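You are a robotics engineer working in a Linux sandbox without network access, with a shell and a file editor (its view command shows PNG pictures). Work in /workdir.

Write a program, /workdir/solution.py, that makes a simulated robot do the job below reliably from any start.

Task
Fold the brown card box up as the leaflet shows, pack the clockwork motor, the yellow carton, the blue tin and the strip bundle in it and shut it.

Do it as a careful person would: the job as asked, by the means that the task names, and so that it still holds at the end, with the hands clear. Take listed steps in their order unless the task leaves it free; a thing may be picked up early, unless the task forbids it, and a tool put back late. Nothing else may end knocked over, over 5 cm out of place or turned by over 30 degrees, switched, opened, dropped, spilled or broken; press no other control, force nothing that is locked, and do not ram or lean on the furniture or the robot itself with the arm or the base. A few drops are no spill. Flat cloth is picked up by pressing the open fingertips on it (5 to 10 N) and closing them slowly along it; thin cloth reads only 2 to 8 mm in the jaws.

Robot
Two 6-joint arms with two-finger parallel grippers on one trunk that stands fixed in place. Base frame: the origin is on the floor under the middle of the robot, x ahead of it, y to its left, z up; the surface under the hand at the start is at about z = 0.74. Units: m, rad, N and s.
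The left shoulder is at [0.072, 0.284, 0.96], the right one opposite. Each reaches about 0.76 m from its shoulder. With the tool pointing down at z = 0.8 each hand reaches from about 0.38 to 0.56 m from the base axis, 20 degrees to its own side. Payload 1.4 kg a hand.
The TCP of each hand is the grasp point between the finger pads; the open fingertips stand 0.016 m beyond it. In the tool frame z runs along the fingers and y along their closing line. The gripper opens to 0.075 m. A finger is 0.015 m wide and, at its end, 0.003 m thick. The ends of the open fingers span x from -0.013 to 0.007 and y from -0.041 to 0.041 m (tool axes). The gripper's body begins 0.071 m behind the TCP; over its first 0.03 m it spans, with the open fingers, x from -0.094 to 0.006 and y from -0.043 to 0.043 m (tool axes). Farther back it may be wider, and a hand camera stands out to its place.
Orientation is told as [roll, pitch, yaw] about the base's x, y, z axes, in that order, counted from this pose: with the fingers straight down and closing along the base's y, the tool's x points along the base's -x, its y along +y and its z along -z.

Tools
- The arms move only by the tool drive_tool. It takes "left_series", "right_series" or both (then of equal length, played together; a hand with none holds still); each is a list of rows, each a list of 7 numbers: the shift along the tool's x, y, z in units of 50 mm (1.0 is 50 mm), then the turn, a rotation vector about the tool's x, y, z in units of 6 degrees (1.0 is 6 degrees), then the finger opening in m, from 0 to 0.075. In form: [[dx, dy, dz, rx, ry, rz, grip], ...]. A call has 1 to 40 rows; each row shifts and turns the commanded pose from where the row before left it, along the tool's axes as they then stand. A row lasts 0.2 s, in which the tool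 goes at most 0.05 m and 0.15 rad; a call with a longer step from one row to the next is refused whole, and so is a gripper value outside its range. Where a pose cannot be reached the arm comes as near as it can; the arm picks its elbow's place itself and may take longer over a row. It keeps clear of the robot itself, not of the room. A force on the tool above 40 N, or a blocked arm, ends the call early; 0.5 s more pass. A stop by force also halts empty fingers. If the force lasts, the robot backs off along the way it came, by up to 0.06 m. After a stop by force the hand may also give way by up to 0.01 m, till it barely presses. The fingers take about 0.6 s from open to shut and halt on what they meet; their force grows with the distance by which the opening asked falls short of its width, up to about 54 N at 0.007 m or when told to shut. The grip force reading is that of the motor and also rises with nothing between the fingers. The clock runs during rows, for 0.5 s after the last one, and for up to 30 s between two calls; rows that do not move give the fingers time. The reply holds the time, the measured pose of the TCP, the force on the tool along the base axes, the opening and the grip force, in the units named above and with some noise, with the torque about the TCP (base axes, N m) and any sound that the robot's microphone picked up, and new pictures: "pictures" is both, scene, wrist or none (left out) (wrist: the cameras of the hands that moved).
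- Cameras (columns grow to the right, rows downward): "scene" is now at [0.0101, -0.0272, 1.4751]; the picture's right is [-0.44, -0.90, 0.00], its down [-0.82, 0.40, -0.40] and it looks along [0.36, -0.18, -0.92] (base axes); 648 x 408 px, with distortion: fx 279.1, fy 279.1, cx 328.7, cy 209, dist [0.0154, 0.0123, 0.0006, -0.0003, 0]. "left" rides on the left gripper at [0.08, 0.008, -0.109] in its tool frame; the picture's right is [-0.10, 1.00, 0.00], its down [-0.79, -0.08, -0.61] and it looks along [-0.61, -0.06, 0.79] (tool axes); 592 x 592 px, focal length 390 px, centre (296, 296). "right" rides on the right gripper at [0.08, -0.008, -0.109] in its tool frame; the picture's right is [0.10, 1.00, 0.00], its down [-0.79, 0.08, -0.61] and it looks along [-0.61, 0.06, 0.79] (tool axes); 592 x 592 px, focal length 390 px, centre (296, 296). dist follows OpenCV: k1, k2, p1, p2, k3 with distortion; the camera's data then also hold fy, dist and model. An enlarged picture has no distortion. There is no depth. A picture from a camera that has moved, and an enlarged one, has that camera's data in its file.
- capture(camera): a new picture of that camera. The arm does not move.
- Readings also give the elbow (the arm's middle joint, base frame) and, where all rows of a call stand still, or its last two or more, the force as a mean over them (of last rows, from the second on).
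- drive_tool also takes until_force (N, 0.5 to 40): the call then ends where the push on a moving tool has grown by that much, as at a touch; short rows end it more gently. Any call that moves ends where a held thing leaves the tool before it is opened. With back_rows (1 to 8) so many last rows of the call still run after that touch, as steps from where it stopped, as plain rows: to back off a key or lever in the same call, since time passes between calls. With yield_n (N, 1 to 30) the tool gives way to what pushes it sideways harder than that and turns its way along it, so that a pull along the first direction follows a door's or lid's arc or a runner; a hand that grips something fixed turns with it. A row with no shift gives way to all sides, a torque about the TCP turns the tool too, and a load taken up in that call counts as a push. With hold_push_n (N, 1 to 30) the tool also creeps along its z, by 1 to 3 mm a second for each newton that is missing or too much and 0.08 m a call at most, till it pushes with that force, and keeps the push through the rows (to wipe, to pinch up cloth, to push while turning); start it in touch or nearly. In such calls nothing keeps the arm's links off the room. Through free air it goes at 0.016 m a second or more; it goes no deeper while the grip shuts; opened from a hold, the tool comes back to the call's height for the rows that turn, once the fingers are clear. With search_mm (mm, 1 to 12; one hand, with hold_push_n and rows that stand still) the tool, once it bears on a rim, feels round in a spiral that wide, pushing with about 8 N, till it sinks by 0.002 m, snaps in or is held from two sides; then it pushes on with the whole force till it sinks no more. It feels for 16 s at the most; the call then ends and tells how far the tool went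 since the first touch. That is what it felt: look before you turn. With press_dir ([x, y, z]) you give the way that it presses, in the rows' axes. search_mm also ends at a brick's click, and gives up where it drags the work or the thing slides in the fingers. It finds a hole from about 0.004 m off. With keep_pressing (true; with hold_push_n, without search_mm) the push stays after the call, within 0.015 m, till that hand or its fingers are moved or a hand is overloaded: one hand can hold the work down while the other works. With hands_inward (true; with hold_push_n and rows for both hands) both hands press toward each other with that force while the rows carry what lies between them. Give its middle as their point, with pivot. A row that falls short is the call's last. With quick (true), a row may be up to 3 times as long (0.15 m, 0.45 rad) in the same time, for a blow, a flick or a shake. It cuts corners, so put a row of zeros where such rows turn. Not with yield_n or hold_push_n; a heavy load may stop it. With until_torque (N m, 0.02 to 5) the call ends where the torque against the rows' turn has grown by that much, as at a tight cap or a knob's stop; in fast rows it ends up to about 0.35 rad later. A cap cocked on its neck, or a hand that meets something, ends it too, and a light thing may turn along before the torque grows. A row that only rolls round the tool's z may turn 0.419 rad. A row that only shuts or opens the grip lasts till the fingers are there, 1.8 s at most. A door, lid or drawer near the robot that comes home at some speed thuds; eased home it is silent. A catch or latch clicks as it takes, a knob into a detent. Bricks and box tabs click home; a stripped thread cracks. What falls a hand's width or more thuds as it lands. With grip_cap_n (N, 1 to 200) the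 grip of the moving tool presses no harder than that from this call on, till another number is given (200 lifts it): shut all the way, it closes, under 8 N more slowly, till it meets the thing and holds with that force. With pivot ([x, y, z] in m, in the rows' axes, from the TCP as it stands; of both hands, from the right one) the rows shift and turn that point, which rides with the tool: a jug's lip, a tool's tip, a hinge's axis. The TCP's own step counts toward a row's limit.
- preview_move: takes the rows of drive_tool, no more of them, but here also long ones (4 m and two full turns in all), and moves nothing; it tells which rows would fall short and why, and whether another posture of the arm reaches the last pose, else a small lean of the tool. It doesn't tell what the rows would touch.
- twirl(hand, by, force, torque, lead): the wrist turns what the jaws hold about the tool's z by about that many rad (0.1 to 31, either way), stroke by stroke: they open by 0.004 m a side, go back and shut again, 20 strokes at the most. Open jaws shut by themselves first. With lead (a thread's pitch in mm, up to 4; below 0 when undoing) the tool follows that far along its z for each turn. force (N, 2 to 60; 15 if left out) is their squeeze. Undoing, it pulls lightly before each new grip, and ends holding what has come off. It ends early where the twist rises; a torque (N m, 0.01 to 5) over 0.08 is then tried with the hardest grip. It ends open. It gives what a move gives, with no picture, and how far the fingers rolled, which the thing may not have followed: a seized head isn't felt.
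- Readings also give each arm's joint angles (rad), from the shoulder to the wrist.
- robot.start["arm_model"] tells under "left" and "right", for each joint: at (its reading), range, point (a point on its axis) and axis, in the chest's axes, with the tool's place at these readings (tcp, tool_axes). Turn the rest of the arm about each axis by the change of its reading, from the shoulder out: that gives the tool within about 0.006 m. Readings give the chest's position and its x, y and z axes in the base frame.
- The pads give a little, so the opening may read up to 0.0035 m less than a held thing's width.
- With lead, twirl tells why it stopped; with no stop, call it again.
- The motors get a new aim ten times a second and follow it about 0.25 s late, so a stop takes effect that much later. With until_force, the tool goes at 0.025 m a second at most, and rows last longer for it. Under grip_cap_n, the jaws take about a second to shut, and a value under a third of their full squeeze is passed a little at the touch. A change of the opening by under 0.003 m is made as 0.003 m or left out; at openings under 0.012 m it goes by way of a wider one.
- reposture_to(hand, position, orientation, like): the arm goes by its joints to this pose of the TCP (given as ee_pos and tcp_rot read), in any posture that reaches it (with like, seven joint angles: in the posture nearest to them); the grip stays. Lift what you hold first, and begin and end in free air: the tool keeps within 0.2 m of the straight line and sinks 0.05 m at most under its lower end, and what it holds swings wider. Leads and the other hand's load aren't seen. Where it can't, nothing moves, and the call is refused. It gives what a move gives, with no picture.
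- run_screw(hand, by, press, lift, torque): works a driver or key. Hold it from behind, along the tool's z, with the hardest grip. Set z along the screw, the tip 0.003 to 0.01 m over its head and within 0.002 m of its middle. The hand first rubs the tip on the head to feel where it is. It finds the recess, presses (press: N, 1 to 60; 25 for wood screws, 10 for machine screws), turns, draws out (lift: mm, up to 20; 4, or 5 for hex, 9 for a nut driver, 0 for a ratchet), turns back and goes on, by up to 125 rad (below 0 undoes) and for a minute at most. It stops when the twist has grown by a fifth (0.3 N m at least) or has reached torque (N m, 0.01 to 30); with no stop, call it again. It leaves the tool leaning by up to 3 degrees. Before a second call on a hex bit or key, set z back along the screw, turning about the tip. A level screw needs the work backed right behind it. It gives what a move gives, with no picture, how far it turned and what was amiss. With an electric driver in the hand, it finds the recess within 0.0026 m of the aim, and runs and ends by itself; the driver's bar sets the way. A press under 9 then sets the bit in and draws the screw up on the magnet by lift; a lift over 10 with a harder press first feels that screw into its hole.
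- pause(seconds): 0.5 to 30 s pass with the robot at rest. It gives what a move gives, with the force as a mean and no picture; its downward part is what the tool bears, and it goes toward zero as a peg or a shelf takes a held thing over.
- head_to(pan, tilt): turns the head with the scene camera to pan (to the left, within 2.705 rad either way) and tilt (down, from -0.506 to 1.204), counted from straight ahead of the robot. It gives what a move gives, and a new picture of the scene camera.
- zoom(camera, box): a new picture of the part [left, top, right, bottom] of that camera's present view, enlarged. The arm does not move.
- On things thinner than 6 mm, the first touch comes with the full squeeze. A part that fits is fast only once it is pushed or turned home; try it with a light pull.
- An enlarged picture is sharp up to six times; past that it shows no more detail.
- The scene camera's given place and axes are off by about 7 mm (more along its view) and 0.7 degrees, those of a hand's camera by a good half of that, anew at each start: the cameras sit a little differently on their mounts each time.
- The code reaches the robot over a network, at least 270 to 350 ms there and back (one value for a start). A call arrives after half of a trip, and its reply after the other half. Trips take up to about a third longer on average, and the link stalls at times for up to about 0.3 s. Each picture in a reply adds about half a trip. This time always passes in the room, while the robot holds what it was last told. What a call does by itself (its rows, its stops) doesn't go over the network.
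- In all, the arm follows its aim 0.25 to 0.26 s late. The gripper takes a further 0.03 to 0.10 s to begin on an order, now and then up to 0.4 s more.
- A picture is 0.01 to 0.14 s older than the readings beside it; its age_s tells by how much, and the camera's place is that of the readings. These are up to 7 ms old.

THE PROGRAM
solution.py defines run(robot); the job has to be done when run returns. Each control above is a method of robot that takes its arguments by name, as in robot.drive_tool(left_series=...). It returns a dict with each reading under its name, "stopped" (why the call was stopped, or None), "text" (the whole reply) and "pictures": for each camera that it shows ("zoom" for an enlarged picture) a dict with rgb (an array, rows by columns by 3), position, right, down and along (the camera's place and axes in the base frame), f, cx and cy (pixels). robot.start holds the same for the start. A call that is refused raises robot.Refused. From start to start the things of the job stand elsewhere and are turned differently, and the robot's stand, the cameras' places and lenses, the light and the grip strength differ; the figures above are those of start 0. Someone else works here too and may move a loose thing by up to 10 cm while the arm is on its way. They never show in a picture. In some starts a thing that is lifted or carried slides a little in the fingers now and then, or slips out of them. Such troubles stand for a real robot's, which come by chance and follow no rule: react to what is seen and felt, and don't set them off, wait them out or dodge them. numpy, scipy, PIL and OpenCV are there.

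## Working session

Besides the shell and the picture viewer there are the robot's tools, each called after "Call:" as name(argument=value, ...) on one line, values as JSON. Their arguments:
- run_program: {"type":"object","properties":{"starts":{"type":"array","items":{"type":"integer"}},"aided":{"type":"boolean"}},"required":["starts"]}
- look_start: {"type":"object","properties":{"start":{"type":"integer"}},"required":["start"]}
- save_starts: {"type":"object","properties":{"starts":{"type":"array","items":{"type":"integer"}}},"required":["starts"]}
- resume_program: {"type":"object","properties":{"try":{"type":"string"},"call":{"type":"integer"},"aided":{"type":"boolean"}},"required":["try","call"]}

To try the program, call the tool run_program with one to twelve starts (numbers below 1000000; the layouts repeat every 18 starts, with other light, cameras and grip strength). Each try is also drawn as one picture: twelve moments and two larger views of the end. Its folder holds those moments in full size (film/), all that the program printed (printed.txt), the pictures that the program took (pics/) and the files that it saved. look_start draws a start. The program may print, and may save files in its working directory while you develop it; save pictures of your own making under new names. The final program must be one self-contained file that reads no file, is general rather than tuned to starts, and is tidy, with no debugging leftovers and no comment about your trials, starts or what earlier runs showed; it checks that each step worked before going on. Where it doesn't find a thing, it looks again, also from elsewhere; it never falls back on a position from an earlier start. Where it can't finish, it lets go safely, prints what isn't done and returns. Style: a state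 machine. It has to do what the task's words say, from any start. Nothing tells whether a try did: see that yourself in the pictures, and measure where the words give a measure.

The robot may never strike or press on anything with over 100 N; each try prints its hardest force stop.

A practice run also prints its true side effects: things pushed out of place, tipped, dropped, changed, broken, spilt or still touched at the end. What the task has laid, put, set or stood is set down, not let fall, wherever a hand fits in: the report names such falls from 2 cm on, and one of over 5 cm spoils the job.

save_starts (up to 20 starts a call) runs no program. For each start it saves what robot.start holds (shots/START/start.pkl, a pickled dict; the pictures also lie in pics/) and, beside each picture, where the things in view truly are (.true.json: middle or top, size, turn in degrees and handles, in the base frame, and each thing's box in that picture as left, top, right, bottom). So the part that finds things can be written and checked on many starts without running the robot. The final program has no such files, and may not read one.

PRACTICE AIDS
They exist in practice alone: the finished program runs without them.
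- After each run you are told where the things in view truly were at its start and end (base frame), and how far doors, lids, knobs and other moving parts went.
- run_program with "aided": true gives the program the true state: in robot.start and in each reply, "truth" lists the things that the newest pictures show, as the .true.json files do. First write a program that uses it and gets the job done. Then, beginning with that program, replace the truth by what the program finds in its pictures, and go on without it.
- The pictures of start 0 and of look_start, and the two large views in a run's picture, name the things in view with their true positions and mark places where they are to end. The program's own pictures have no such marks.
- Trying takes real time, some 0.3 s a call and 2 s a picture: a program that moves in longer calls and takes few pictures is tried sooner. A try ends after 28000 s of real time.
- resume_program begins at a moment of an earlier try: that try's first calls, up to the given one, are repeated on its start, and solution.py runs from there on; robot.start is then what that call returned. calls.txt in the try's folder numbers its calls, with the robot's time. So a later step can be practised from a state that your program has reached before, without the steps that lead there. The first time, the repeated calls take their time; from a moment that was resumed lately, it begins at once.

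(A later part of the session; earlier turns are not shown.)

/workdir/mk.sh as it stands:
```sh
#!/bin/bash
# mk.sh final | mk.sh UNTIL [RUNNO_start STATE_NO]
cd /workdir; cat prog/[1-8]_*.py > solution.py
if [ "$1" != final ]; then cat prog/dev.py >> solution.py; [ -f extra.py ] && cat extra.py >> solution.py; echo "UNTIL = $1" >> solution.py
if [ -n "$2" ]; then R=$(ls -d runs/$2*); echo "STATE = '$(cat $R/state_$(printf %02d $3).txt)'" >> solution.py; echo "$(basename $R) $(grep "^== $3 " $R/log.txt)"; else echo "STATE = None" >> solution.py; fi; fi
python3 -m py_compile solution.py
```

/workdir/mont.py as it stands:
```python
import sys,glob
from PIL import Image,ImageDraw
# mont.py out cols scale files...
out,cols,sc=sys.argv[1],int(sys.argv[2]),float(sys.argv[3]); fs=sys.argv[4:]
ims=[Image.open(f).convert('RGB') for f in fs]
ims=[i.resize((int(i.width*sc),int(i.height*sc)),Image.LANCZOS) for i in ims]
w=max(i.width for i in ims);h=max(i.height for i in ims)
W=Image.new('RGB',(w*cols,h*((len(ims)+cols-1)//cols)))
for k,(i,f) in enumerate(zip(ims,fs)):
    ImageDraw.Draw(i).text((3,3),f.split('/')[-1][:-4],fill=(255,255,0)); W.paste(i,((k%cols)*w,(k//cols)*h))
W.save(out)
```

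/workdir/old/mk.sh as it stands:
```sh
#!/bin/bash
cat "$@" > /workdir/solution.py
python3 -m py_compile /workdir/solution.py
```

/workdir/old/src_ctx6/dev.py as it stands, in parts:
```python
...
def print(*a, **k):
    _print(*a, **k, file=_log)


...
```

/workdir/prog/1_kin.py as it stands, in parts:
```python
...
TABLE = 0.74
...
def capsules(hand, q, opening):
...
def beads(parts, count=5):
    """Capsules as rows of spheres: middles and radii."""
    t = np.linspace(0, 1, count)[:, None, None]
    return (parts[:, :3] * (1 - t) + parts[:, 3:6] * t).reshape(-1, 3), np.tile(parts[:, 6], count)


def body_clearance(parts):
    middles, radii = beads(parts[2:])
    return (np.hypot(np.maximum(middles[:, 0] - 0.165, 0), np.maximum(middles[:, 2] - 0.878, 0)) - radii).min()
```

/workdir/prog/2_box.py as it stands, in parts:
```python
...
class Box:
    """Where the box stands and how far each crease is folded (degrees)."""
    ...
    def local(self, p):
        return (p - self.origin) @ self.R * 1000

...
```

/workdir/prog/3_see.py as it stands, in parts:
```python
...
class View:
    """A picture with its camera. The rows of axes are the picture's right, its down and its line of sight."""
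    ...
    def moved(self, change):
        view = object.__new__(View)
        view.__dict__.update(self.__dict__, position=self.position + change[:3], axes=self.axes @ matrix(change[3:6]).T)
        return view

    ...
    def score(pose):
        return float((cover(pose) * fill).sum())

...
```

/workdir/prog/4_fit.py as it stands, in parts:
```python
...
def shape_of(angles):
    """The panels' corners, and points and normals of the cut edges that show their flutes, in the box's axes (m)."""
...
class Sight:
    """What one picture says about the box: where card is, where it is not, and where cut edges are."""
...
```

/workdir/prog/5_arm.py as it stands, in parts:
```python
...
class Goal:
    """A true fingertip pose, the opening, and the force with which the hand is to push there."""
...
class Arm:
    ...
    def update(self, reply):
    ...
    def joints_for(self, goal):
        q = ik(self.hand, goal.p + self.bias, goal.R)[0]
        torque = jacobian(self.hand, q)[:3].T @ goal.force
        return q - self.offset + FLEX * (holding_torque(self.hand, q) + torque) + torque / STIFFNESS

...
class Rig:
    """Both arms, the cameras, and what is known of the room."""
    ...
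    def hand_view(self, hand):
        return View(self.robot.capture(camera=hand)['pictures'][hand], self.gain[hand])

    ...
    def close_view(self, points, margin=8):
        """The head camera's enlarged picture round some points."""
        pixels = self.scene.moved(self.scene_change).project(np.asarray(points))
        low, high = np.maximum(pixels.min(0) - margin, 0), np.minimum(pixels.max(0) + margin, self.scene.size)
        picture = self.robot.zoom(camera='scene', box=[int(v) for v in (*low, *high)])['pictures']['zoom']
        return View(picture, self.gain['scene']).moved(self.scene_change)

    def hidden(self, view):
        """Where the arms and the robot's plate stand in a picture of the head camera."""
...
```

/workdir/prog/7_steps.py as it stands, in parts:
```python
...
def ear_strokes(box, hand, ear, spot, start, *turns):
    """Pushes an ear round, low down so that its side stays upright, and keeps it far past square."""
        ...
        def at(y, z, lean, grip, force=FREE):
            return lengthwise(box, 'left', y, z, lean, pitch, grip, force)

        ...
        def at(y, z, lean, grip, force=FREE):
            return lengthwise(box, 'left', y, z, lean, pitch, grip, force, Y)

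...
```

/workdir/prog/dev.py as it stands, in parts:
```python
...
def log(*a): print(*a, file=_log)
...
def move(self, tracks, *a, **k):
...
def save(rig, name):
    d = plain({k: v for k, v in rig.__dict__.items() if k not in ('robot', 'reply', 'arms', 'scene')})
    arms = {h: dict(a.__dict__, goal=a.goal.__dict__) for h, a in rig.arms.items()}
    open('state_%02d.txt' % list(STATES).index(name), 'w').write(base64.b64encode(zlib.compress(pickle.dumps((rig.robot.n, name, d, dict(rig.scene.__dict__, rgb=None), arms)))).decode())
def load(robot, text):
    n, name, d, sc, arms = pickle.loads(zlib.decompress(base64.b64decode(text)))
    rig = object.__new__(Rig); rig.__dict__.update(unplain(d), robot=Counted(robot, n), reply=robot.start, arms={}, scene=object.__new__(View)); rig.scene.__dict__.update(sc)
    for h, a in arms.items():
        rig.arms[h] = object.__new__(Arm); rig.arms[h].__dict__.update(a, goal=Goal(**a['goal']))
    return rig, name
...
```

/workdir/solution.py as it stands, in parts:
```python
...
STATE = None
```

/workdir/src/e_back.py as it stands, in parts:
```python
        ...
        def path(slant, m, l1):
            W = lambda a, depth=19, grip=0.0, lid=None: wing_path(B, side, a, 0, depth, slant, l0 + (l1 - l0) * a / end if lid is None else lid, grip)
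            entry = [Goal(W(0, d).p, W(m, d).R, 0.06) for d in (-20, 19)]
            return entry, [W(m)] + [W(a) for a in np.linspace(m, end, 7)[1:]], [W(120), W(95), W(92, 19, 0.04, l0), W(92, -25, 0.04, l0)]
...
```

```bash
cd /workdir; cat > st.sh <<'E'
#!/bin/bash
# st.sh RUN_startS STATE [head]
R=$(ls -d /workdir/runs/$1*); awk -v s="$2" '/^== /{p=($2==s)} p' $R/log.txt | sed -E 's/ d\[[^]]*\]//; s/-0([] ])/0\1/g; s/^ +//' | cut -c1-170 | head -${3:-40}
E
chmod +x st.sh; ./st.sh 066_start0 9; ./st.sh 066_start0 17 10;  ./st.sh 066_start1 9 24; ./st.sh 066_start2 4;  grep -oE ' [lr]\[.* d\[[^]]*\]' runs/066_start0/log.txt | sed -E 's/^ ([lr])\[[^]]*\]/\1/; s/F\[[^]]*\]//; s/o[0-9.]+//' | awk 'NR%3==0' | tr '\n' ' '
```

```text
== 9 lock the front wall call 198 t509
look 199 [387. -12. 182.] FW45 WT18 IW0 m0 | -3 2 -1 FW42 WT20 IW1
choose arrange [15, 90] 72 0.1s
choose arrange [0, 45, 48, 0, 130] 21 0.2s
~ 200 r[1 42 96]e[-2 -1 0]F[0 0 1] | -3 2 -1 
. 201 r[0 40 22]e[-3 -2 1]F[0 1 1] | -3 2 -1 
. 203 r[3 41 7]e[0 -1 1]F[0 0 -17] | -3 2 -1 
. 204 r[3 41 7]e[0 -1 1]F[0 0 -17] | -3 2 -1 
~ 205 l[-7 -205 124]e[-3 -2 2]F[0 1 -2]o61.2 | -3 2 -1 
. 206 l[-7 -194 73]e[-2 -2 5]F[-1 2 -3]o61.2 | -3 2 -1 
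. 207 l[-7 -147 83]e[-3 2 2]F[0 1 -1]o61.2 | -3 2 -1 NS86 FW60 WT22
. 208 l[-7 -112 92]e[-2 3 4]F[0 2 -1]o61.2 | -3 2 -1 NFE88 FW80 WT24
. 209 l[-7 -84 87]e[-3 4 5]F[0 2 -2]o61.2 | -3 2 -1 NFE92 FW90 WT35 IW6
. 210 l[-8 -72 75]e[-3 2 6]F[0 0 -5]o61.2 | -3 2 -1 NFE94 WT55 IW12
. 211 l[-9 -72 58]e[-4 0 3]F[0 -1 -5]o61.2 | -3 2 -1 NS87 NFE91 FW87 WT80
. 212 l[-9 -74 48]e[-4 -1 4]F[0 -2 -7]o61.2 | -3 2 -1 FS90 NS90 NFE89 WT91 IW21
. 213 l[-9 -79 31]e[-4 -3 -1]F[1 -3 -4]o54.9 | -3 2 -1 WT95 IW44
. 214 l[-9 -68 22]e[-4 8 4]F[0 -1 -4]o39.5 | -3 2 -1 FW88 IW47
. 215 l[-9 -71 21]e[-4 5 10]F[-1 0 -5]o28.0 | -3 2 -1 WT97 IW56
. 217 l[-11 -71 10]e[-6 6 3]F[0 -1 0]o22.0 | -4 5 -1 WT84 IW82
. 218 l[-10 -71 10]e[-5 6 5]F[0 0 -1]o17.1 | -4 5 -1 WT77 IW93
. 219 l[-10 -76 10]e[-5 0 5]F[0 1 -2]o8.8 | -4 5 -1 WT71 IW110
. 220 l[-4 -81 95]e[1 -3 -7]F[1 0 3]o30.1 | -4 5 -1 
. 221 l[-1 -79 69]e[-1 -2 -1]F[0 0 0] | -4 5 -1 
. 222 l[3 -81 59]e[3 -4 1]F[0 0 -31] | -4 5 -1 
. 223 l[0 -80 93]e[0 -3 -7]F[1 1 3] | -4 5 -1 
~ 224 l[44 -311 288]e[0 1 -2]F[0 0 1] | -4 5 -1 
. 225 r[10 47 83]e[7 5 -13]F[0 1 4] | -4 5 -1 
~ 226 r[77 420 299]e[2 -5 9]F[-2 0 -5] | -4 5 -1 
look 227 [390. -15. 182.] FW92 WT94 IW93 m0 | -1 2 0 FW90 WT70 IW108
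== 17 pack the clockwork motor call 353 t884
look 354 [398. 104. 173.] BW7 LID8 m0 | -2 1 0 
pack right [ 267. -539.   14.] ([0.271, -0.538, 0.751], 14.0) (0, 8, 0) -40 38 330 room 18 14 0.4s
~ 357 r[73 659 94]e[16 4 19]F[-1 0 -8]o72.8 | -2 1 0 
. 359 r[82 671 25]e[19 9 19]F[-1 -1 -7]o72.8 | -2 1 0 
!FAIL pack the clockwork motor a finger has landed on the clockwork motor
. 360 r[89 667 119]e[16 3 16]F[-1 0 -6]o72.8 | -2 1 0 
~ 361 r[11 544 299]e[8 -4 9]F[-2 -1 -5]o72.8 | -2 1 0 
look 362 [398. 104. 173.] BW7 LID8 m0 | -2 1 0 BW4
pack right [ 266. -539.   14.] ([0.271, -0.538, 0.751], 14.0) (0, 8, 0) -40 38 330 room 18 14 0.4s
== 9 lock the front wall call 182 t482
look 183 [399.   9. 185.] FW40 WT28 IW0 m0 | 1 -1 0 FW42 WT25 IW1
choose arrange [15, 90] 73 0.0s
choose arrange [0, 45, 48, 0, 130] 21 0.2s
~ 184 r[-1 46 102]e[-4 3 6]F[-1 -2 -3] | 1 -1 0 
. 185 r[1 45 25]e[-2 2 4]F[-1 -2 -3] | 1 -1 0 
. 187 r[3 46 9]e[0 4 3]F[0 -2 -20] | 1 -1 0 
. 188 r[3 46 9]e[0 4 3]F[0 -2 -20] | 1 -1 0 
~ 189 l[-7 -202 123]e[-2 -1 2]F[0 1 -1]o60.6 | 1 -1 0 
. 190 l[-7 -191 71]e[-2 0 4]F[-1 1 -2]o60.6 | 1 -1 0 
. 191 l[-4 -146 81]e[1 3 0]F[0 0 0]o60.6 | 1 -1 0 FW58 WT27
. 192 l[-4 -110 90]e[1 5 2]F[0 1 0]o60.4 | 1 -1 0 FFE88 FW79 WT30
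. 193 l[-4 -83 85]e[1 5 3]F[0 1 -2]o60.4 | 1 -1 0 FFE93 NFE91 FW90 WT40 IW5
. 194 l[-5 -72 72]e[0 2 3]F[0 0 -4]o60.8 | 1 -1 0 FFE96 NFE93 WT60 IW12
. 195 l[-6 -70 57]e[-1 2 2]F[0 -1 -5]o60.8 | 1 -1 0 FS88 WT81
. 196 l[-5 -74 44]e[0 -1 0]F[0 -2 -5]o60.8 | 1 -1 0 FS90 NS90 FFE90 NFE90 FW88 WT97 IW22
. 197 l[-6 -80 33]e[-1 -5 2]F[0 -2 -6]o55.6 | 1 -1 0 IW45
. 198 l[-6 -67 21]e[-1 9 4]F[0 -1 -4]o40.0 | 1 -1 0 IW48
. 199 l[-6 -69 20]e[-1 7 9]F[-1 0 -5]o28.4 | 1 -1 0 IW57
. 200 l[-6 -72 20]e[-1 5 13]F[-2 0 -6]o22.4 | 1 -1 0 WT94 IW68
. 201 l[-5 -73 20]e[0 5 15]F[-2 0 -7]o18.4 | 1 -1 0 FW90 WT82 IW84
. 202 l[-5 -74 20]e[0 2 15]F[-2 1 -7]o15.6 | 1 -1 0 WT74 IW96
!FAIL lock the front wall the jaws did not get the card
. 203 l[10 -76 95]e[0 -1 -3]F[0 0 1]o35.2 | 1 -2 0 FS85 NS87 FFE85 NFE88 FW51 WT56 IW50
== 4 fold the near front ear call 107 t270
look 108 [415.  -8. 183.] NS86 NFE-25 m1 | 1 0 -1 NS88 NFE-26
choose arrange [45, 10, 90] 20 0.0s
choose arrange [-15, 45, 30, 0, 90] 49 0.0s
~ 109 r[-17 42 97]e[-2 2 2]F[0 -1 -1] | 1 0 -1 
. 110 r[-18 40 24]e[-3 0 3]F[0 0 -1] | 1 0 -1 
. 112 r[-14 45 5]e[1 4 -1]F[0 -1 -18] | 1 0 -1 
. 113 r[-14 44 5]e[1 4 0]F[0 -1 -18] | 1 0 -1 
~ 114 l[136 -112 88]e[1 0 -1]F[1 -2 2] | 1 0 -1 
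. 115 l[134 -109 8]e[-1 3 -1]F[2 -5 7] | 1 0 -1 
. 116 l[143 -85 -15]e[84 -44 -29]F[-7 12 -12] | 1 0 -1 NFE-9
. 117 l[50 -97 97]e[3 4 3]F[-1 0 -1] | -1 -1 -2 NFE4
~ 118 l[70 -311 286]e[1 4 -4]F[0 -1 2] | -1 -1 -2 
. 119 r[-15 41 92]e[0 1 -4]F[0 0 1] | -1 -1 -2 
~ 120 r[107 425 288]e[0 -2 -2]F[0 0 1] | -1 -1 -2 
look 121 [418.  -7. 182.] NS86 NFE104 m1 | 2 0 0 NS88 NFE4
le[-1 2 1] d[4 -3 -2] re[-3 -3 -2] d[-10 1 2] le[0 -1 -1] d[-8 -4 2] re[-2 -2 -2] d[-10 1 3] le[-0 -1 -0] d[-9 -1 4] re[-1 -1 -4] d[-5 -2 1] le[-0 0 -1] d[16 -2 -6] re[-3 -0 -4] d[7 -7 -5] le[-0 1 -2] d[19 -3 -7] le[1 1 -2] d[2 1 -2] re[3 -6 7] d[3 -5 8] re[6 -6 10] d[6 -7 10] le[-3 -0 -3] d[9 1 -7] re[8 -4 9] d[3 -7 11] re[6 -4 9] d[-6 -1 15] 
```

```bash
cd /workdir && grep -nE ' FW-?[0-9]' runs/066_start2/log.txt | grep -v look | head -8 | cut -c1-150; grep -E 'cal ' runs/066_start2/log.txt | cut -c1-250; ./st.sh 066_start2 3; ./st.sh 066_start2 8 18; ls runs/066_start2/pics | grep png | sed -n 28,44p | tr '\n' ' '
```

```text
59:    . 67 r[64 23 145]e[-17 7 -0]F[-7 -0 -3]o40.5 | -26 3 1/41 FS40 NS8 FW2 BW13
81:    . 86 l[-69 -22 36]e[6 3 -5]F[4 -1 -1] | 0 -0 -0 FS133 FW-0 FBE-2
208:    . 196 l[-7 -114 110]e[-2 -42 23]F[0 7 -4]o3.4 | -13 11 0/20 FS92 NS99 NFE0 FW2 WT36 IW55 FBE-6 NBE-44 BW15
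209:    . 197 l[-3 -110 129]e[2 -2 -6]F[0 -0 2]o40.1 | -8 9 2 FS87 NS88 FW0 WT16 IW26 FBE-14 NBE-26 BW2
225:    . 211 l[-1 -124 55]e[-1 35 -7]F[-0 2 2]o40.3 | -0 -1 -0 FW2 WT40 IW50
226:    . 212 l[-3 -197 24]e[1 -4 5]F[-2 5 -4]o50.2 | -0 -1 -0 FW-0 WT13 IW21
228:    . 214 l[-18 -107 107]e[-13 -35 19]F[1 6 -3]o3.2 | -23 18 -0/20 FS92 NS98 NFE-2 FW2 WT37 IW54 FBE-7 NBE-54 BW17
229:    . 215 l[-10 -115 75]e[0 0 0]F[0 0 0]o27.1 | -15 15 3 FS87 NS88 FW1 WT16 IW25 FBE-14 NBE-27 BW2
  cal hllllllrrrrrr [-2.6  1.6 -0.7] [(array([-0.4, -0.4, -0.1,  0.6,  1.4, -0. ]), array([-4.3,  3.5,  1.5])), (array([ 0.4, -0.3,  0. ,  0.6,  0.1, -0.4]), array([-7.1,  1.7,  7.1]))]
== 3 crease the near side call 92 t229
look 93 [415.  -9. 183.] NS66 FS90 m0 | 1 -1 -1 NS66
choose arrange [-25, 30, 15, 90] 32 0.0s
choose arrange [-15, 45, 30, 0, 90] 22 0.0s
~ 94 r[-16 42 98]e[-1 1 3]F[0 0 -1] | 1 -1 -1 
. 95 r[-17 41 23]e[-2 1 3]F[0 -1 -1] | 1 -1 -1 
. 97 r[-14 44 5]e[1 3 0]F[0 -1 -17] | 1 -1 -1 
. 98 r[-14 43 5]e[1 3 0]F[0 0 -17] | 1 -1 -1 
~ 99 l[131 -23 98]e[-1 2 1]F[0 0 0] | 1 -1 -1 
. 100 l[133 -24 29]e[1 1 2]F[-1 1 -3] | 1 -1 -1 
. 101 l[74 -29 36]e[5 -4 -2]F[-4 1 -4] | 1 -1 -1 NS129
. 102 l[63 -28 24]e[6 -3 -2]F[-8 1 -15] | 1 -1 -1 NS154 NFE-53 NBE-53
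. 103 l[115 -29 98]e[0 -4 -2]F[0 0 0] | 1 -1 -1 NS88 NFE-26 NBE-26
~ 104 l[71 -314 287]e[2 1 -3]F[0 0 1] | 1 -1 -1 
. 105 r[-12 42 92]e[3 1 -4]F[0 0 1] | 1 -1 -1 
~ 106 r[105 425 287]e[-2 -1 -3]F[0 0 1] | 1 -1 -1 
look 107 [415.  -8. 183.] NS86 FS89 m1 | 1 0 -1 NS88
== 8 raise the front wall call 163 t418
look 164 [415.  -8. 183.] FW0 WT4 m1 | 1 -1 0 FW0 WT1
choose arrange [15] 50 0.0s
choose arrange [-15, 45, 48, 0, 50] 21 0.1s
~ 165 r[-18 44 98]e[0 1 2]F[0 -1 -1] | 1 -1 0 
. 166 r[-18 41 24]e[0 -1 3]F[0 0 -1] | 1 -1 0 
. 168 r[-16 44 7]e[2 1 1]F[-1 -1 -18] | 1 -1 0 
. 169 r[-16 44 7]e[2 2 1]F[-1 -1 -18] | 1 -1 0 
~ 170 l[0 -189 92]e[0 -2 -1]F[0 0 0]o39.9 | 1 -1 0 
. 171 l[1 -187 11]e[1 0 -1]F[0 0 1]o39.9 | 1 -1 0 
. 172 l[2 -188 1]e[2 -1 4]F[0 1 -3]o39.9 | 1 -1 0 
bias left -1.8
. 173 l[2 -179 3]e[2 -4 3]F[0 7 -2]o40.3 | 1 -1 0 
. 174 l[1 -135 59]e[1 25 -3]F[0 5 0]o40.1 | 1 -1 0 NS84 WT50 IW29
. 175 l[-4 -193 23]e[1 0 4]F[0 1 -1]o48.7 | 1 -1 0 WT22 IW11
. 176 l[-2 -162 23]e[3 -1 -2]F[0 0 0]o2.1 | 1 -1 0 NS82 WT31 IW15
. 177 l[-2 -113 111]e[2 -42 23]F[0 7 -4]o3.4 | -7 12 1/21 FS92 NS99 WT33 IW61 FBE-12 NBE-42 BW14
. 178 l[-1 -117 75]e[0 0 0]F[0 0 0]o27.1 | -4 10 2 FS87 NS88 NFE2 WT22 IW28 FBE-16 NBE-26 BW2
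104_zoom.png 118_zoom.png 119_zoom.png 123_zoom.png 136_zoom.png 137_zoom.png 141_zoom.png 152_zoom.png 153_zoom.png 157_zoom.png 168_zoom.png 169_zoom.png 173_zoom.png 184_zoom.png 185_zoom.png 188_zoom.png 199_zoom.png 
```

```bash
cd /workdir && ./st.sh 065_start5 4 | sed -n 8,11p; ./st.sh 066_start0 4 | sed -n 8,11p; ./st.sh 066_start1 4 | sed -n 8,11p; ls runs/066_start2/film; cat > ck.py <<'E'
"""load a checkpoint offline: from ck import *; rig = ckpt('066_start2', 4)"""
import glob, os, sys
os.makedirs('/tmp/ck', exist_ok=True)
src = ''.join(open(f).read() for f in sorted(glob.glob('/workdir/prog/[1-8]_*.py')))
exec(src)
import pickle, zlib, base64
np.set_printoptions(precision=3, suppress=True, linewidth=200)
def unplain(v):
    if isinstance(v, tuple) and len(v) == 3 and isinstance(v[0], str) and v[0] == 'Box': return Box(*v[1], v[2])
    if isinstance(v, dict): return {k: unplain(x) for k, x in v.items()}
    return v
def ckpt(run, state):
    R = glob.glob('/workdir/runs/%s*' % run)[0]
    n, name, d, sc, arms = pickle.loads(zlib.decompress(base64.b64decode(open(R + '/state_%02d.txt' % state).read())))
    rig = object.__new__(Rig); rig.__dict__.update(unplain(d), arms={}, scene=object.__new__(View)); rig.scene.__dict__.update(sc)
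    for h, a in arms.items():
        rig.arms[h] = object.__new__(Arm); rig.arms[h].__dict__.update(a, goal=Goal(**a['goal']))
    return rig
E
python3 - <<'E'
from ck import *
for run in ('066_start2','065_start5'):
    rig=ckpt(run,4); box=rig.box
    st=ear_strokes(box,'left','near front ear',(102,-127),-25,45,10,90)
    for g in st[0].goals+st[1].goals[::3]:
        q=rig.arms['left'].joints_for(g); c=capsules('left',q,0); m,r=beads(c)
        print(box.local(g.p).round(0), q.round(2), 'maxy %.3f'%(m[:,1]+r).max(), 'body %.3f'%body_clearance(c), 'low %.3f'%((m[:,2]-r).min()-TABLE), rig.wall)
E
```

```text
. 149 r[-13 45 6]e[2 5 0]F[0 0 -18] | 0 1 -1 
~ 150 l[134 -114 90]e[-1 -2 0]F[0 1 -1] | 0 1 -1 
. 151 l[135 -116 12]e[0 -3 2]F[-2 6 -9] | 0 1 -1 
. 152 l[65 -42 12]e[6 -1 -1]F[0 1 -1] | 0 1 -1 NS80 NFE151
. 129 r[-11 42 2]e[4 1 -3]F[0 0 -16] | -1 2 -1 
~ 130 l[131 -114 90]e[-4 -2 2]F[-1 3 -3] | -1 2 -1 
. 131 l[132 -112 10]e[-4 0 2]F[-1 2 -3] | -1 2 -1 
. 132 l[66 -41 16]e[6 -1 1]F[-1 3 -4] | -1 2 -1 NS78 NFE148
. 113 r[-17 43 10]e[-2 3 5]F[0 -1 -19] | 1 1 0 
~ 114 l[134 -113 89]e[-1 -1 1]F[0 1 -1] | 1 1 0 
. 115 l[134 -111 10]e[-1 1 2]F[-1 2 -4] | 1 1 0 
. 116 l[64 -39 16]e[6 3 1]F[0 1 -2] | 1 1 0 NS80 NFE153
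00_0s.png
01_22s.png
02_51s.png
03_90s.png
04_113s.png
05_153s.png
06_196s.png
07_250s.png
08_319s.png
09_424s.png
10_527s.png
11_647s.png
[ 135. -112.   89.] [ 0.54 -0.13  2.7  -0.07  1.   -0.88] maxy 0.397 body 0.051 low 0.089 0.43200000000000116
[ 135. -112.    9.] [ 0.54  0.32  2.8  -0.61  1.   -0.88] maxy 0.340 body 0.033 low 0.008 0.43200000000000116
[ 122. -118.   10.] [ 0.49  0.32  2.76 -0.55  0.96 -0.93] maxy 0.344 body 0.046 low 0.009 0.43200000000000116
[  70. -122.   13.] [ 0.37  0.39  2.55 -0.38  0.9  -1.06] maxy 0.349 body 0.100 low 0.020 0.43200000000000116
[ 43. -82.  15.] [ 0.46  0.47  2.39 -0.33  0.93 -0.96] maxy 0.336 body 0.116 low 0.020 0.43200000000000116
[ 59. -41.  14.] [ 0.61  0.5   2.37 -0.38  1.   -0.82] maxy 0.334 body 0.099 low 0.012 0.43200000000000116
[ 134. -112.   91.] [ 0.55 -0.1   2.69 -0.06  1.05 -0.75] maxy 0.393 body 0.048 low 0.081 0.5320000000000012
[ 134. -112.   11.] [ 0.55  0.33  2.79 -0.59  1.05 -0.75] maxy 0.337 body 0.040 low 0.001 0.5320000000000012
[ 122. -118.   11.] [ 0.49  0.34  2.75 -0.54  1.01 -0.81] maxy 0.341 body 0.052 low 0.001 0.5320000000000012
[  70. -122.   13.] [ 0.38  0.41  2.54 -0.38  0.95 -0.93] maxy 0.347 body 0.098 low 0.010 0.5320000000000012
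[ 43. -82.  14.] [ 0.46  0.5   2.38 -0.32  0.97 -0.85] maxy 0.336 body 0.115 low 0.009 0.5320000000000012
[ 58. -41.  13.] [ 0.6   0.53  2.35 -0.36  1.04 -0.71] maxy 0.334 body 0.100 low 0.002 0.5320000000000012
```

```bash
cd /workdir && cat > extra.py <<'E'
def play(rig, hand, strokes):
    for stroke in strokes:
        for k, g in enumerate(stroke.goals):
            rig.move({hand: [g]}, pace=stroke.pace)
            if hand == 'left' and len(stroke.goals) == 10 and k in (0, 2): rig.close_view([rig.box.at(x, y, 0) for x in (30, 170) for y in (-170, -40)]); rig.hand_view('left')
E
./mk.sh 5 066_start2 4; rm extra.py
```

```text
066_start2 == 4 fold the near front ear call 107 t270
```

Call:
resume_program(try="066_start2", call=107, aided=true)

```text
start 2: the program ran to its end; ended at 322 s after 32 calls; force stops 0; side effects: none; picture: runs/067_start2/film.png
truly, at the start (base frame, m): brown card box middle [0.449, -0.075, 0.741], turned -172.0 degrees; clockwork motor middle [0.658, -0.474, 0.751], turned 61.0 degrees; brown card box inside top [0.449, -0.077, 0.743], turned -172.0 degrees; yellow carton middle [0.69, 0.099, 0.751], turned -100.0 degrees; blue tin middle [0.521, 0.272, 0.751], turned 71.0 degrees; strip bundle middle [0.493, -0.555, 0.748], turned -41.0 degrees; brown card box right front ear middle [0.316, 0.015, 0.741], turned to -0.0 degrees (shut 90.0, open 0.0); brown card box right side middle [0.331, -0.092, 0.741], turned to 0.0 degrees (shut 90.0, open 0.0); brown card box right back ear middle [0.346, -0.198, 0.741], turned to 0.0 degrees (shut 90.0, open 0.0); brown card box wall top middle [0.43, 0.064, 0.741], turned to -0.0 degrees (shut 90.0, open 0.0); brown card box front wall middle [0.434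, 0.033, 0.741], turned to -0.0 degrees (shut 90.0, open 0.0); brown card box inner wall middle [0.425, 0.094, 0.741], turned to -0.0 degrees (shut 90.0, open 0.0); brown card box right lid wing middle [0.372, -0.305, 0.741], turned to 0.0 degrees (shut 90.0, open 0.0); brown card box back wall middle [0.465, -0.183, 0.741], turned to -0.0 degrees (shut 90.0, open 0.0); brown card box lid middle [0.479, -0.286, 0.741], turned to 0.0 degrees (shut 90.0, open 0.0); brown card box lid flap middle [0.493, -0.385, 0.741], turned to 0.0 degrees (shut 90.0, open 0.0)
truly, at the end (base frame, m): brown card box middle [0.416, -0.01, 0.742], turned -177.0 degrees; clockwork motor middle [0.658, -0.474, 0.751], turned 61.0 degrees; brown card box inside top [0.416, -0.011, 0.743], turned -177.0 degrees; yellow carton middle [0.69, 0.099, 0.751], turned -100.0 degrees; blue tin middle [0.521, 0.272, 0.751], turned 71.0 degrees; strip bundle middle [0.493, -0.555, 0.748], turned -41.0 degrees; brown card box lid flap middle [0.435, -0.322, 0.746], turned to 0.7 degrees (shut 90.0, open 0.0); brown card box inner wall middle [0.406, 0.161, 0.743], turned to 1.2 degrees (shut 90.0, open 0.0); brown card box right front ear middle [0.343, 0.07, 0.774], turned to 79.3 degrees (shut 90.0, open 0.0); brown card box wall top middle [0.408, 0.13, 0.742], turned to 1.2 degrees (shut 90.0, open 0.0); brown card box right lid wing middle [0.321, -0.232, 0.745], turned to 0.0 degrees (shut 90.0, open 0.0); brown card box front wall middle [0.41, 0.099, 0.742], turned to -0.0 degrees (shut 90.0, open 0.0); brown card box left front ear middle [0.512, 0.102, 0.768], turned to -18.9 degrees (shut 90.0, open 0.0); brown card box lid middle [0.429, -0.223, 0.744], turned to -0.7 degrees (shut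 90.0, open 0.0); brown card box right side middle [0.32, -0.015, 0.769], turned to 79.7 degrees (shut 90.0, open 0.0); brown card box right back ear middle [0.313, -0.121, 0.766], turned to -26.2 degrees (shut 90.0, open 0.0)
truly, parts that move: brown card box right front ear turns from 90 (shut) to 0 (open) degrees: -0 at the start, -53.4 to 153.4 on the way, 79.3 at the end; brown card box right side turns from 90 (shut) to 0 (open) degrees: 0 at the start, 0 to 153.7 on the way, 79.7 at the end; brown card box right back ear turns from 90 (shut) to 0 (open) degrees: 0 at the start, -53.4 to 0 on the way, -26.2 at the end; brown card box wall top turns from 90 (shut) to 0 (open) degrees: -0 at the start, -0 to 1.3 on the way, 1.2 at the end; brown card box front wall turns from 90 (shut) to 0 (open) degrees: -0 at the start, -0 to 3.1 on the way, -0 at the end; brown card box inner wall turns from 90 (shut) to 0 (open) degrees: -0 at the start, -0 to 1.3 on the way, 1.2 at the end; brown card box right lid wing turns from 90 (shut) to 0 (open) degrees: 0 at the start, 0 to 0 on the way, 0 at the end; brown card box back wall turns from 90 (shut) to 0 (open) degrees: -0 at the start, -0 to 18.1 on the way, 1.7 at the end
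```

```bash
cd /workdir && ./st.sh 067 4 32; ls runs/067*/pics | grep png | tr '\n' ' '
```

```text
== 4 fold the near front ear call 107 t0
look 108 [415.  -8. 183.] NS87 NFE-24 m1 | 1 0 -1 NS88 NFE-26
choose arrange [45, 10, 90] 20 0.0s
choose arrange [-15, 45, 30, 0, 90] 49 0.0s
~ 109 r[-17 42 97]e[-2 1 1]F[0 0 -1] | 1 0 -1 
. 110 r[-18 42 97]e[-3 2 2]F[0 -1 -1] | 1 0 -1 
. 111 r[-16 42 22]e[-1 2 2]F[0 -1 -1] | 1 0 -1 
. 113 r[-12 43 5]e[3 2 -1]F[0 0 -17] | 1 0 -1 
. 114 r[-12 43 5]e[3 2 0]F[0 0 -17] | 1 0 -1 
~ 115 l[134 -110 91]e[-1 2 1]F[0 -1 1] | 1 0 -1 
. 116 l[134 -111 90]e[-1 1 0]F[0 -1 1] | 1 0 -1 
. 117 l[134 -110 16]e[-1 2 7]F[-3 7 -10] | 1 0 -1 
. 118 l[123 -117 11]e[1 1 1]F[0 1 -1] | 1 0 -1 NFE-21
. 121 l[94 -124 16]e[-9 2 5]F[-1 1 -1] | 1 0 -1 NFE5
. 122 l[79 -122 16]e[-6 4 4]F[0 -1 2] | 1 0 -1 NFE25
. 125 l[67 -119 16]e[-3 4 3]F[0 0 1] | 1 0 -1 NFE41
. 126 l[53 -110 17]e[-3 3 3]F[0 1 0] | 1 0 -1 NFE59
. 127 l[47 -96 17]e[-1 3 3]F[0 1 -1] | 1 0 -1 NFE77
. 128 l[44 -78 16]e[0 4 1]F[1 0 1] | 1 0 -1 NFE97
. 129 l[49 -62 15]e[4 5 0]F[0 0 1] | 1 0 -1 NFE120
. 130 l[56 -48 14]e[6 4 0]F[0 0 0] | 1 0 -1 NS86 NFE141
. 131 l[66 -38 13]e[7 3 -1]F[0 0 0] | 1 0 -1 NS80 NFE153
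. 132 l[50 -58 13]e[4 3 -2]F[1 -1 2] | 1 0 -1 NFE125
. 133 l[45 -80 13]e[2 1 -2]F[1 -1 2] | 1 0 -1 NFE95
. 134 l[49 -100 12]e[2 1 -2]F[1 -2 2] | 1 0 -1 NFE80
. 135 l[51 -101 87]e[4 0 -8]F[2 -4 5] | 1 0 -1 
~ 136 l[72 -311 288]e[3 4 -2]F[0 0 1] | 1 0 -1 
. 137 r[-13 43 91]e[2 2 -4]F[0 0 1] | 1 0 -1 
~ 138 r[105 429 287]e[-1 2 -3]F[0 0 1] | 1 0 -1 
look 139 [416.  -8. 183.] NS78 NFE78 m1 | 2 0 0 NS80 NFE79
138_zoom.png 139_zoom.png 144_zoom.png 151_zoom.png 152_left.png 156_zoom.png 157_left.png 173_zoom.png 
```

```bash
cd /workdir && python3 mont.py pics/a.png 2 1.0 runs/066_start2/pics/136_zoom.png runs/067_start2/pics/173_zoom.png runs/067_start2/pics/151_zoom.png runs/066_start2/pics/119_zoom.png; python3 -c "
from PIL import Image; print(Image.open('/workdir/pics/a.png').size, Image.open('/workdir/runs/066_start2/pics/136_zoom.png').size)"
```

```text
(1296, 822) (648, 411)
```

View /workdir/pics/a.png

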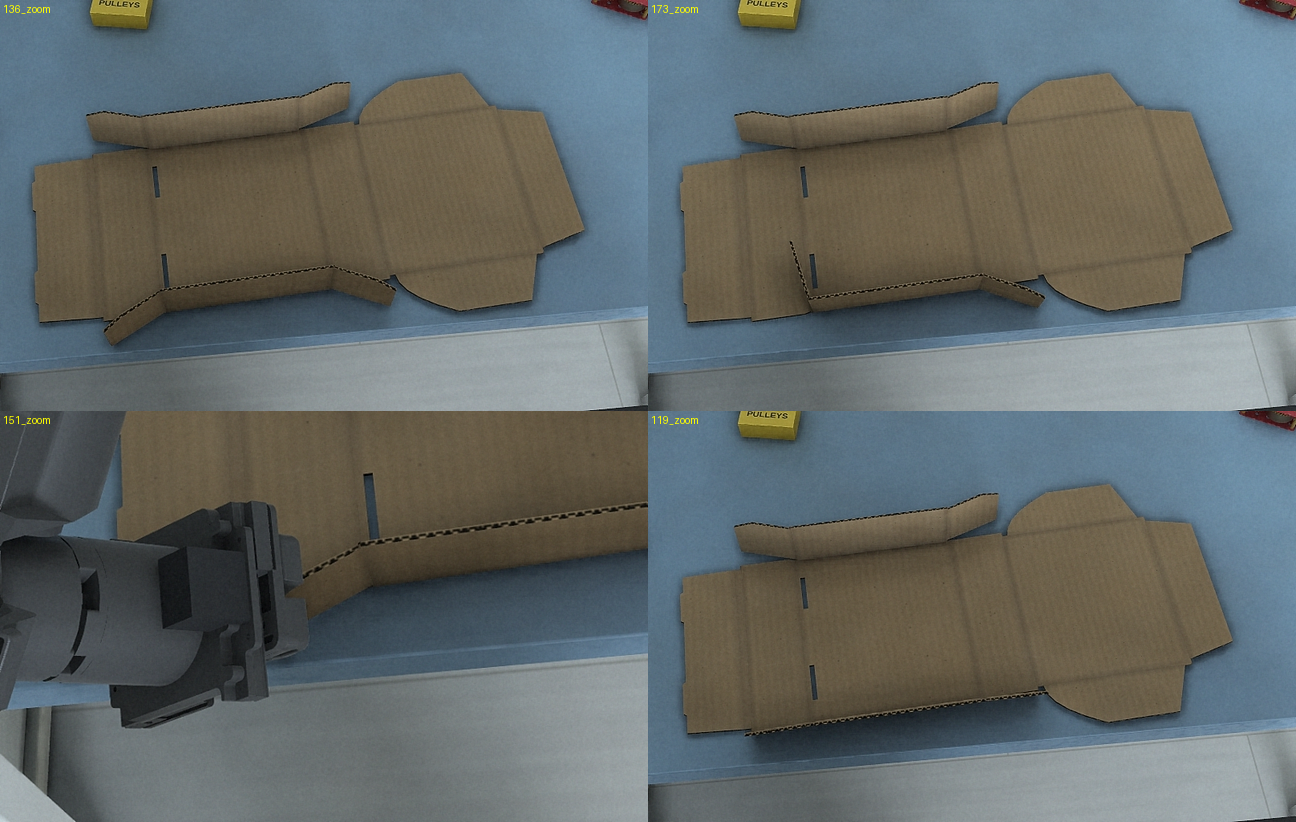

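```bash
cd /workdir && sed -n '/^class View/,/^def is_card/p' prog/3_see.py | head -60; cat >> ck.py <<'E'
import json
from PIL import Image
def pic(path):
    d = json.load(open(path.replace('.png', '.json'))); d['rgb'] = np.array(Image.open(path).convert('RGB')); return d
def sight_at(rig, run, n):
    R = glob.glob('/workdir/runs/%s*' % run)[0]
    view = View(pic('%s/pics/%03d_zoom.png' % (R, n)), rig.gain['scene']).moved(rig.scene_change)
    return Sight(view, Rig.hidden(rig, view), rig.leaflet)
E
python3 - <<'E'
from ck import *
rig=ckpt('066_start2',5); s=sight_at(rig,'066_start2',152); box=rig.box
print(box.pose, box.angles['near'])
sc=[s.score(shape_of(box.angles|{'near front ear':a}),box.pose) for a in range(-30,121,6)]
print(np.round(np.array(sc)-max(sc)).astype(int).tolist())
im=np.array(Image.open('runs/066_start2/pics/152_zoom.png').convert('RGB'))
out=np.hstack([im[200:380,50:300], np.dstack([np.clip(s.cut*1200,0,255).astype(np.uint8)]*3)[200:380,50:300]])
Image.fromarray(out).resize((1250,450)).save('pics/a.png')
E
```

```text
class View:
    """A picture with its camera. The rows of axes are the picture's right, its down and its line of sight."""

    def __init__(self, picture, gain):
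        self.rgb = np.asarray(picture['rgb'], np.float32) * np.float32(gain)
        self.position = np.array(picture['position'], float)
        self.axes = matrix(rotvec(np.array([picture[k] for k in ('right', 'down', 'along')], float)))
        self.focal = np.array([picture['f'], picture.get('fy', picture['f'])])
        self.centre = np.array([picture['cx'], picture['cy']], float)
        self.dist = picture.get('dist')
        self.size = np.array(self.rgb.shape[1::-1])

    def moved(self, change):
        view = object.__new__(View)
        view.__dict__.update(self.__dict__, position=self.position + change[:3], axes=self.axes @ matrix(change[3:6]).T)
        return view

    def project(self, points):
        local = (points - self.position) @ self.axes.T
        xy = local[..., :2] / np.maximum(local[..., 2:], 1e-3)
        if self.dist is not None:
            k1, k2, p1, p2, k3 = self.dist
            x, y = xy[..., 0], xy[..., 1]
            r2 = x * x + y * y
            radial = 1 + r2 * (k1 + r2 * (k2 + r2 * k3))
            xy = np.stack([x * radial + 2 * p1 * x * y + p2 * (r2 + 2 * x * x), y * radial + p1 * (r2 + 2 * y * y) + 2 * p2 * x * y], -1)
        return self.centre + self.focal * xy

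    def ray(self, pixel):
        return unit(np.r_[(np.asarray(pixel) - self.centre) / self.focal, 1.0] @ self.axes)

    def shows(self, pixels, margin=3):
        return ((pixels > margin) & (pixels < self.size - margin)).all(-1)

    def sample(self, pixels):
        at = np.clip(pixels - 0.5, -9, 2000).astype(np.float32)
        return cv2.remap(self.rgb, at[..., 0], at[..., 1], cv2.INTER_LINEAR)


def white_balance(camera, picture):
    """Gains that turn grey things grey: the walls and arms for the head camera, the gripper's body for a hand's."""
    rgb = np.asarray(picture['rgb'], float)
    pixels = rgb.reshape(-1, 3)
    bright = pixels.sum(1) > np.percentile(pixels.sum(1), 75)
    grey = np.median(pixels[bright], 0) if camera == 'scene' else rgb[510:, 130:460].mean((0, 1))
    return grey.mean() / grey


def warmth(rgb):
    """About 0.16 on the brown card, 0 on the robot and -0.1 on the table."""
    return (rgb[..., 0] - rgb[..., 2]) / (rgb.sum(-1) + 10)


def is_card(rgb):
[  0.418  -0.007 181.725] 86.0
[-887, -714, -556, -362, -139, -10, 0, -51, -61, -65, -67, -68, -69, -69, -69, -69, -69, -69, -69, -69, -69, -58, -13, -23, -30, -30]
```

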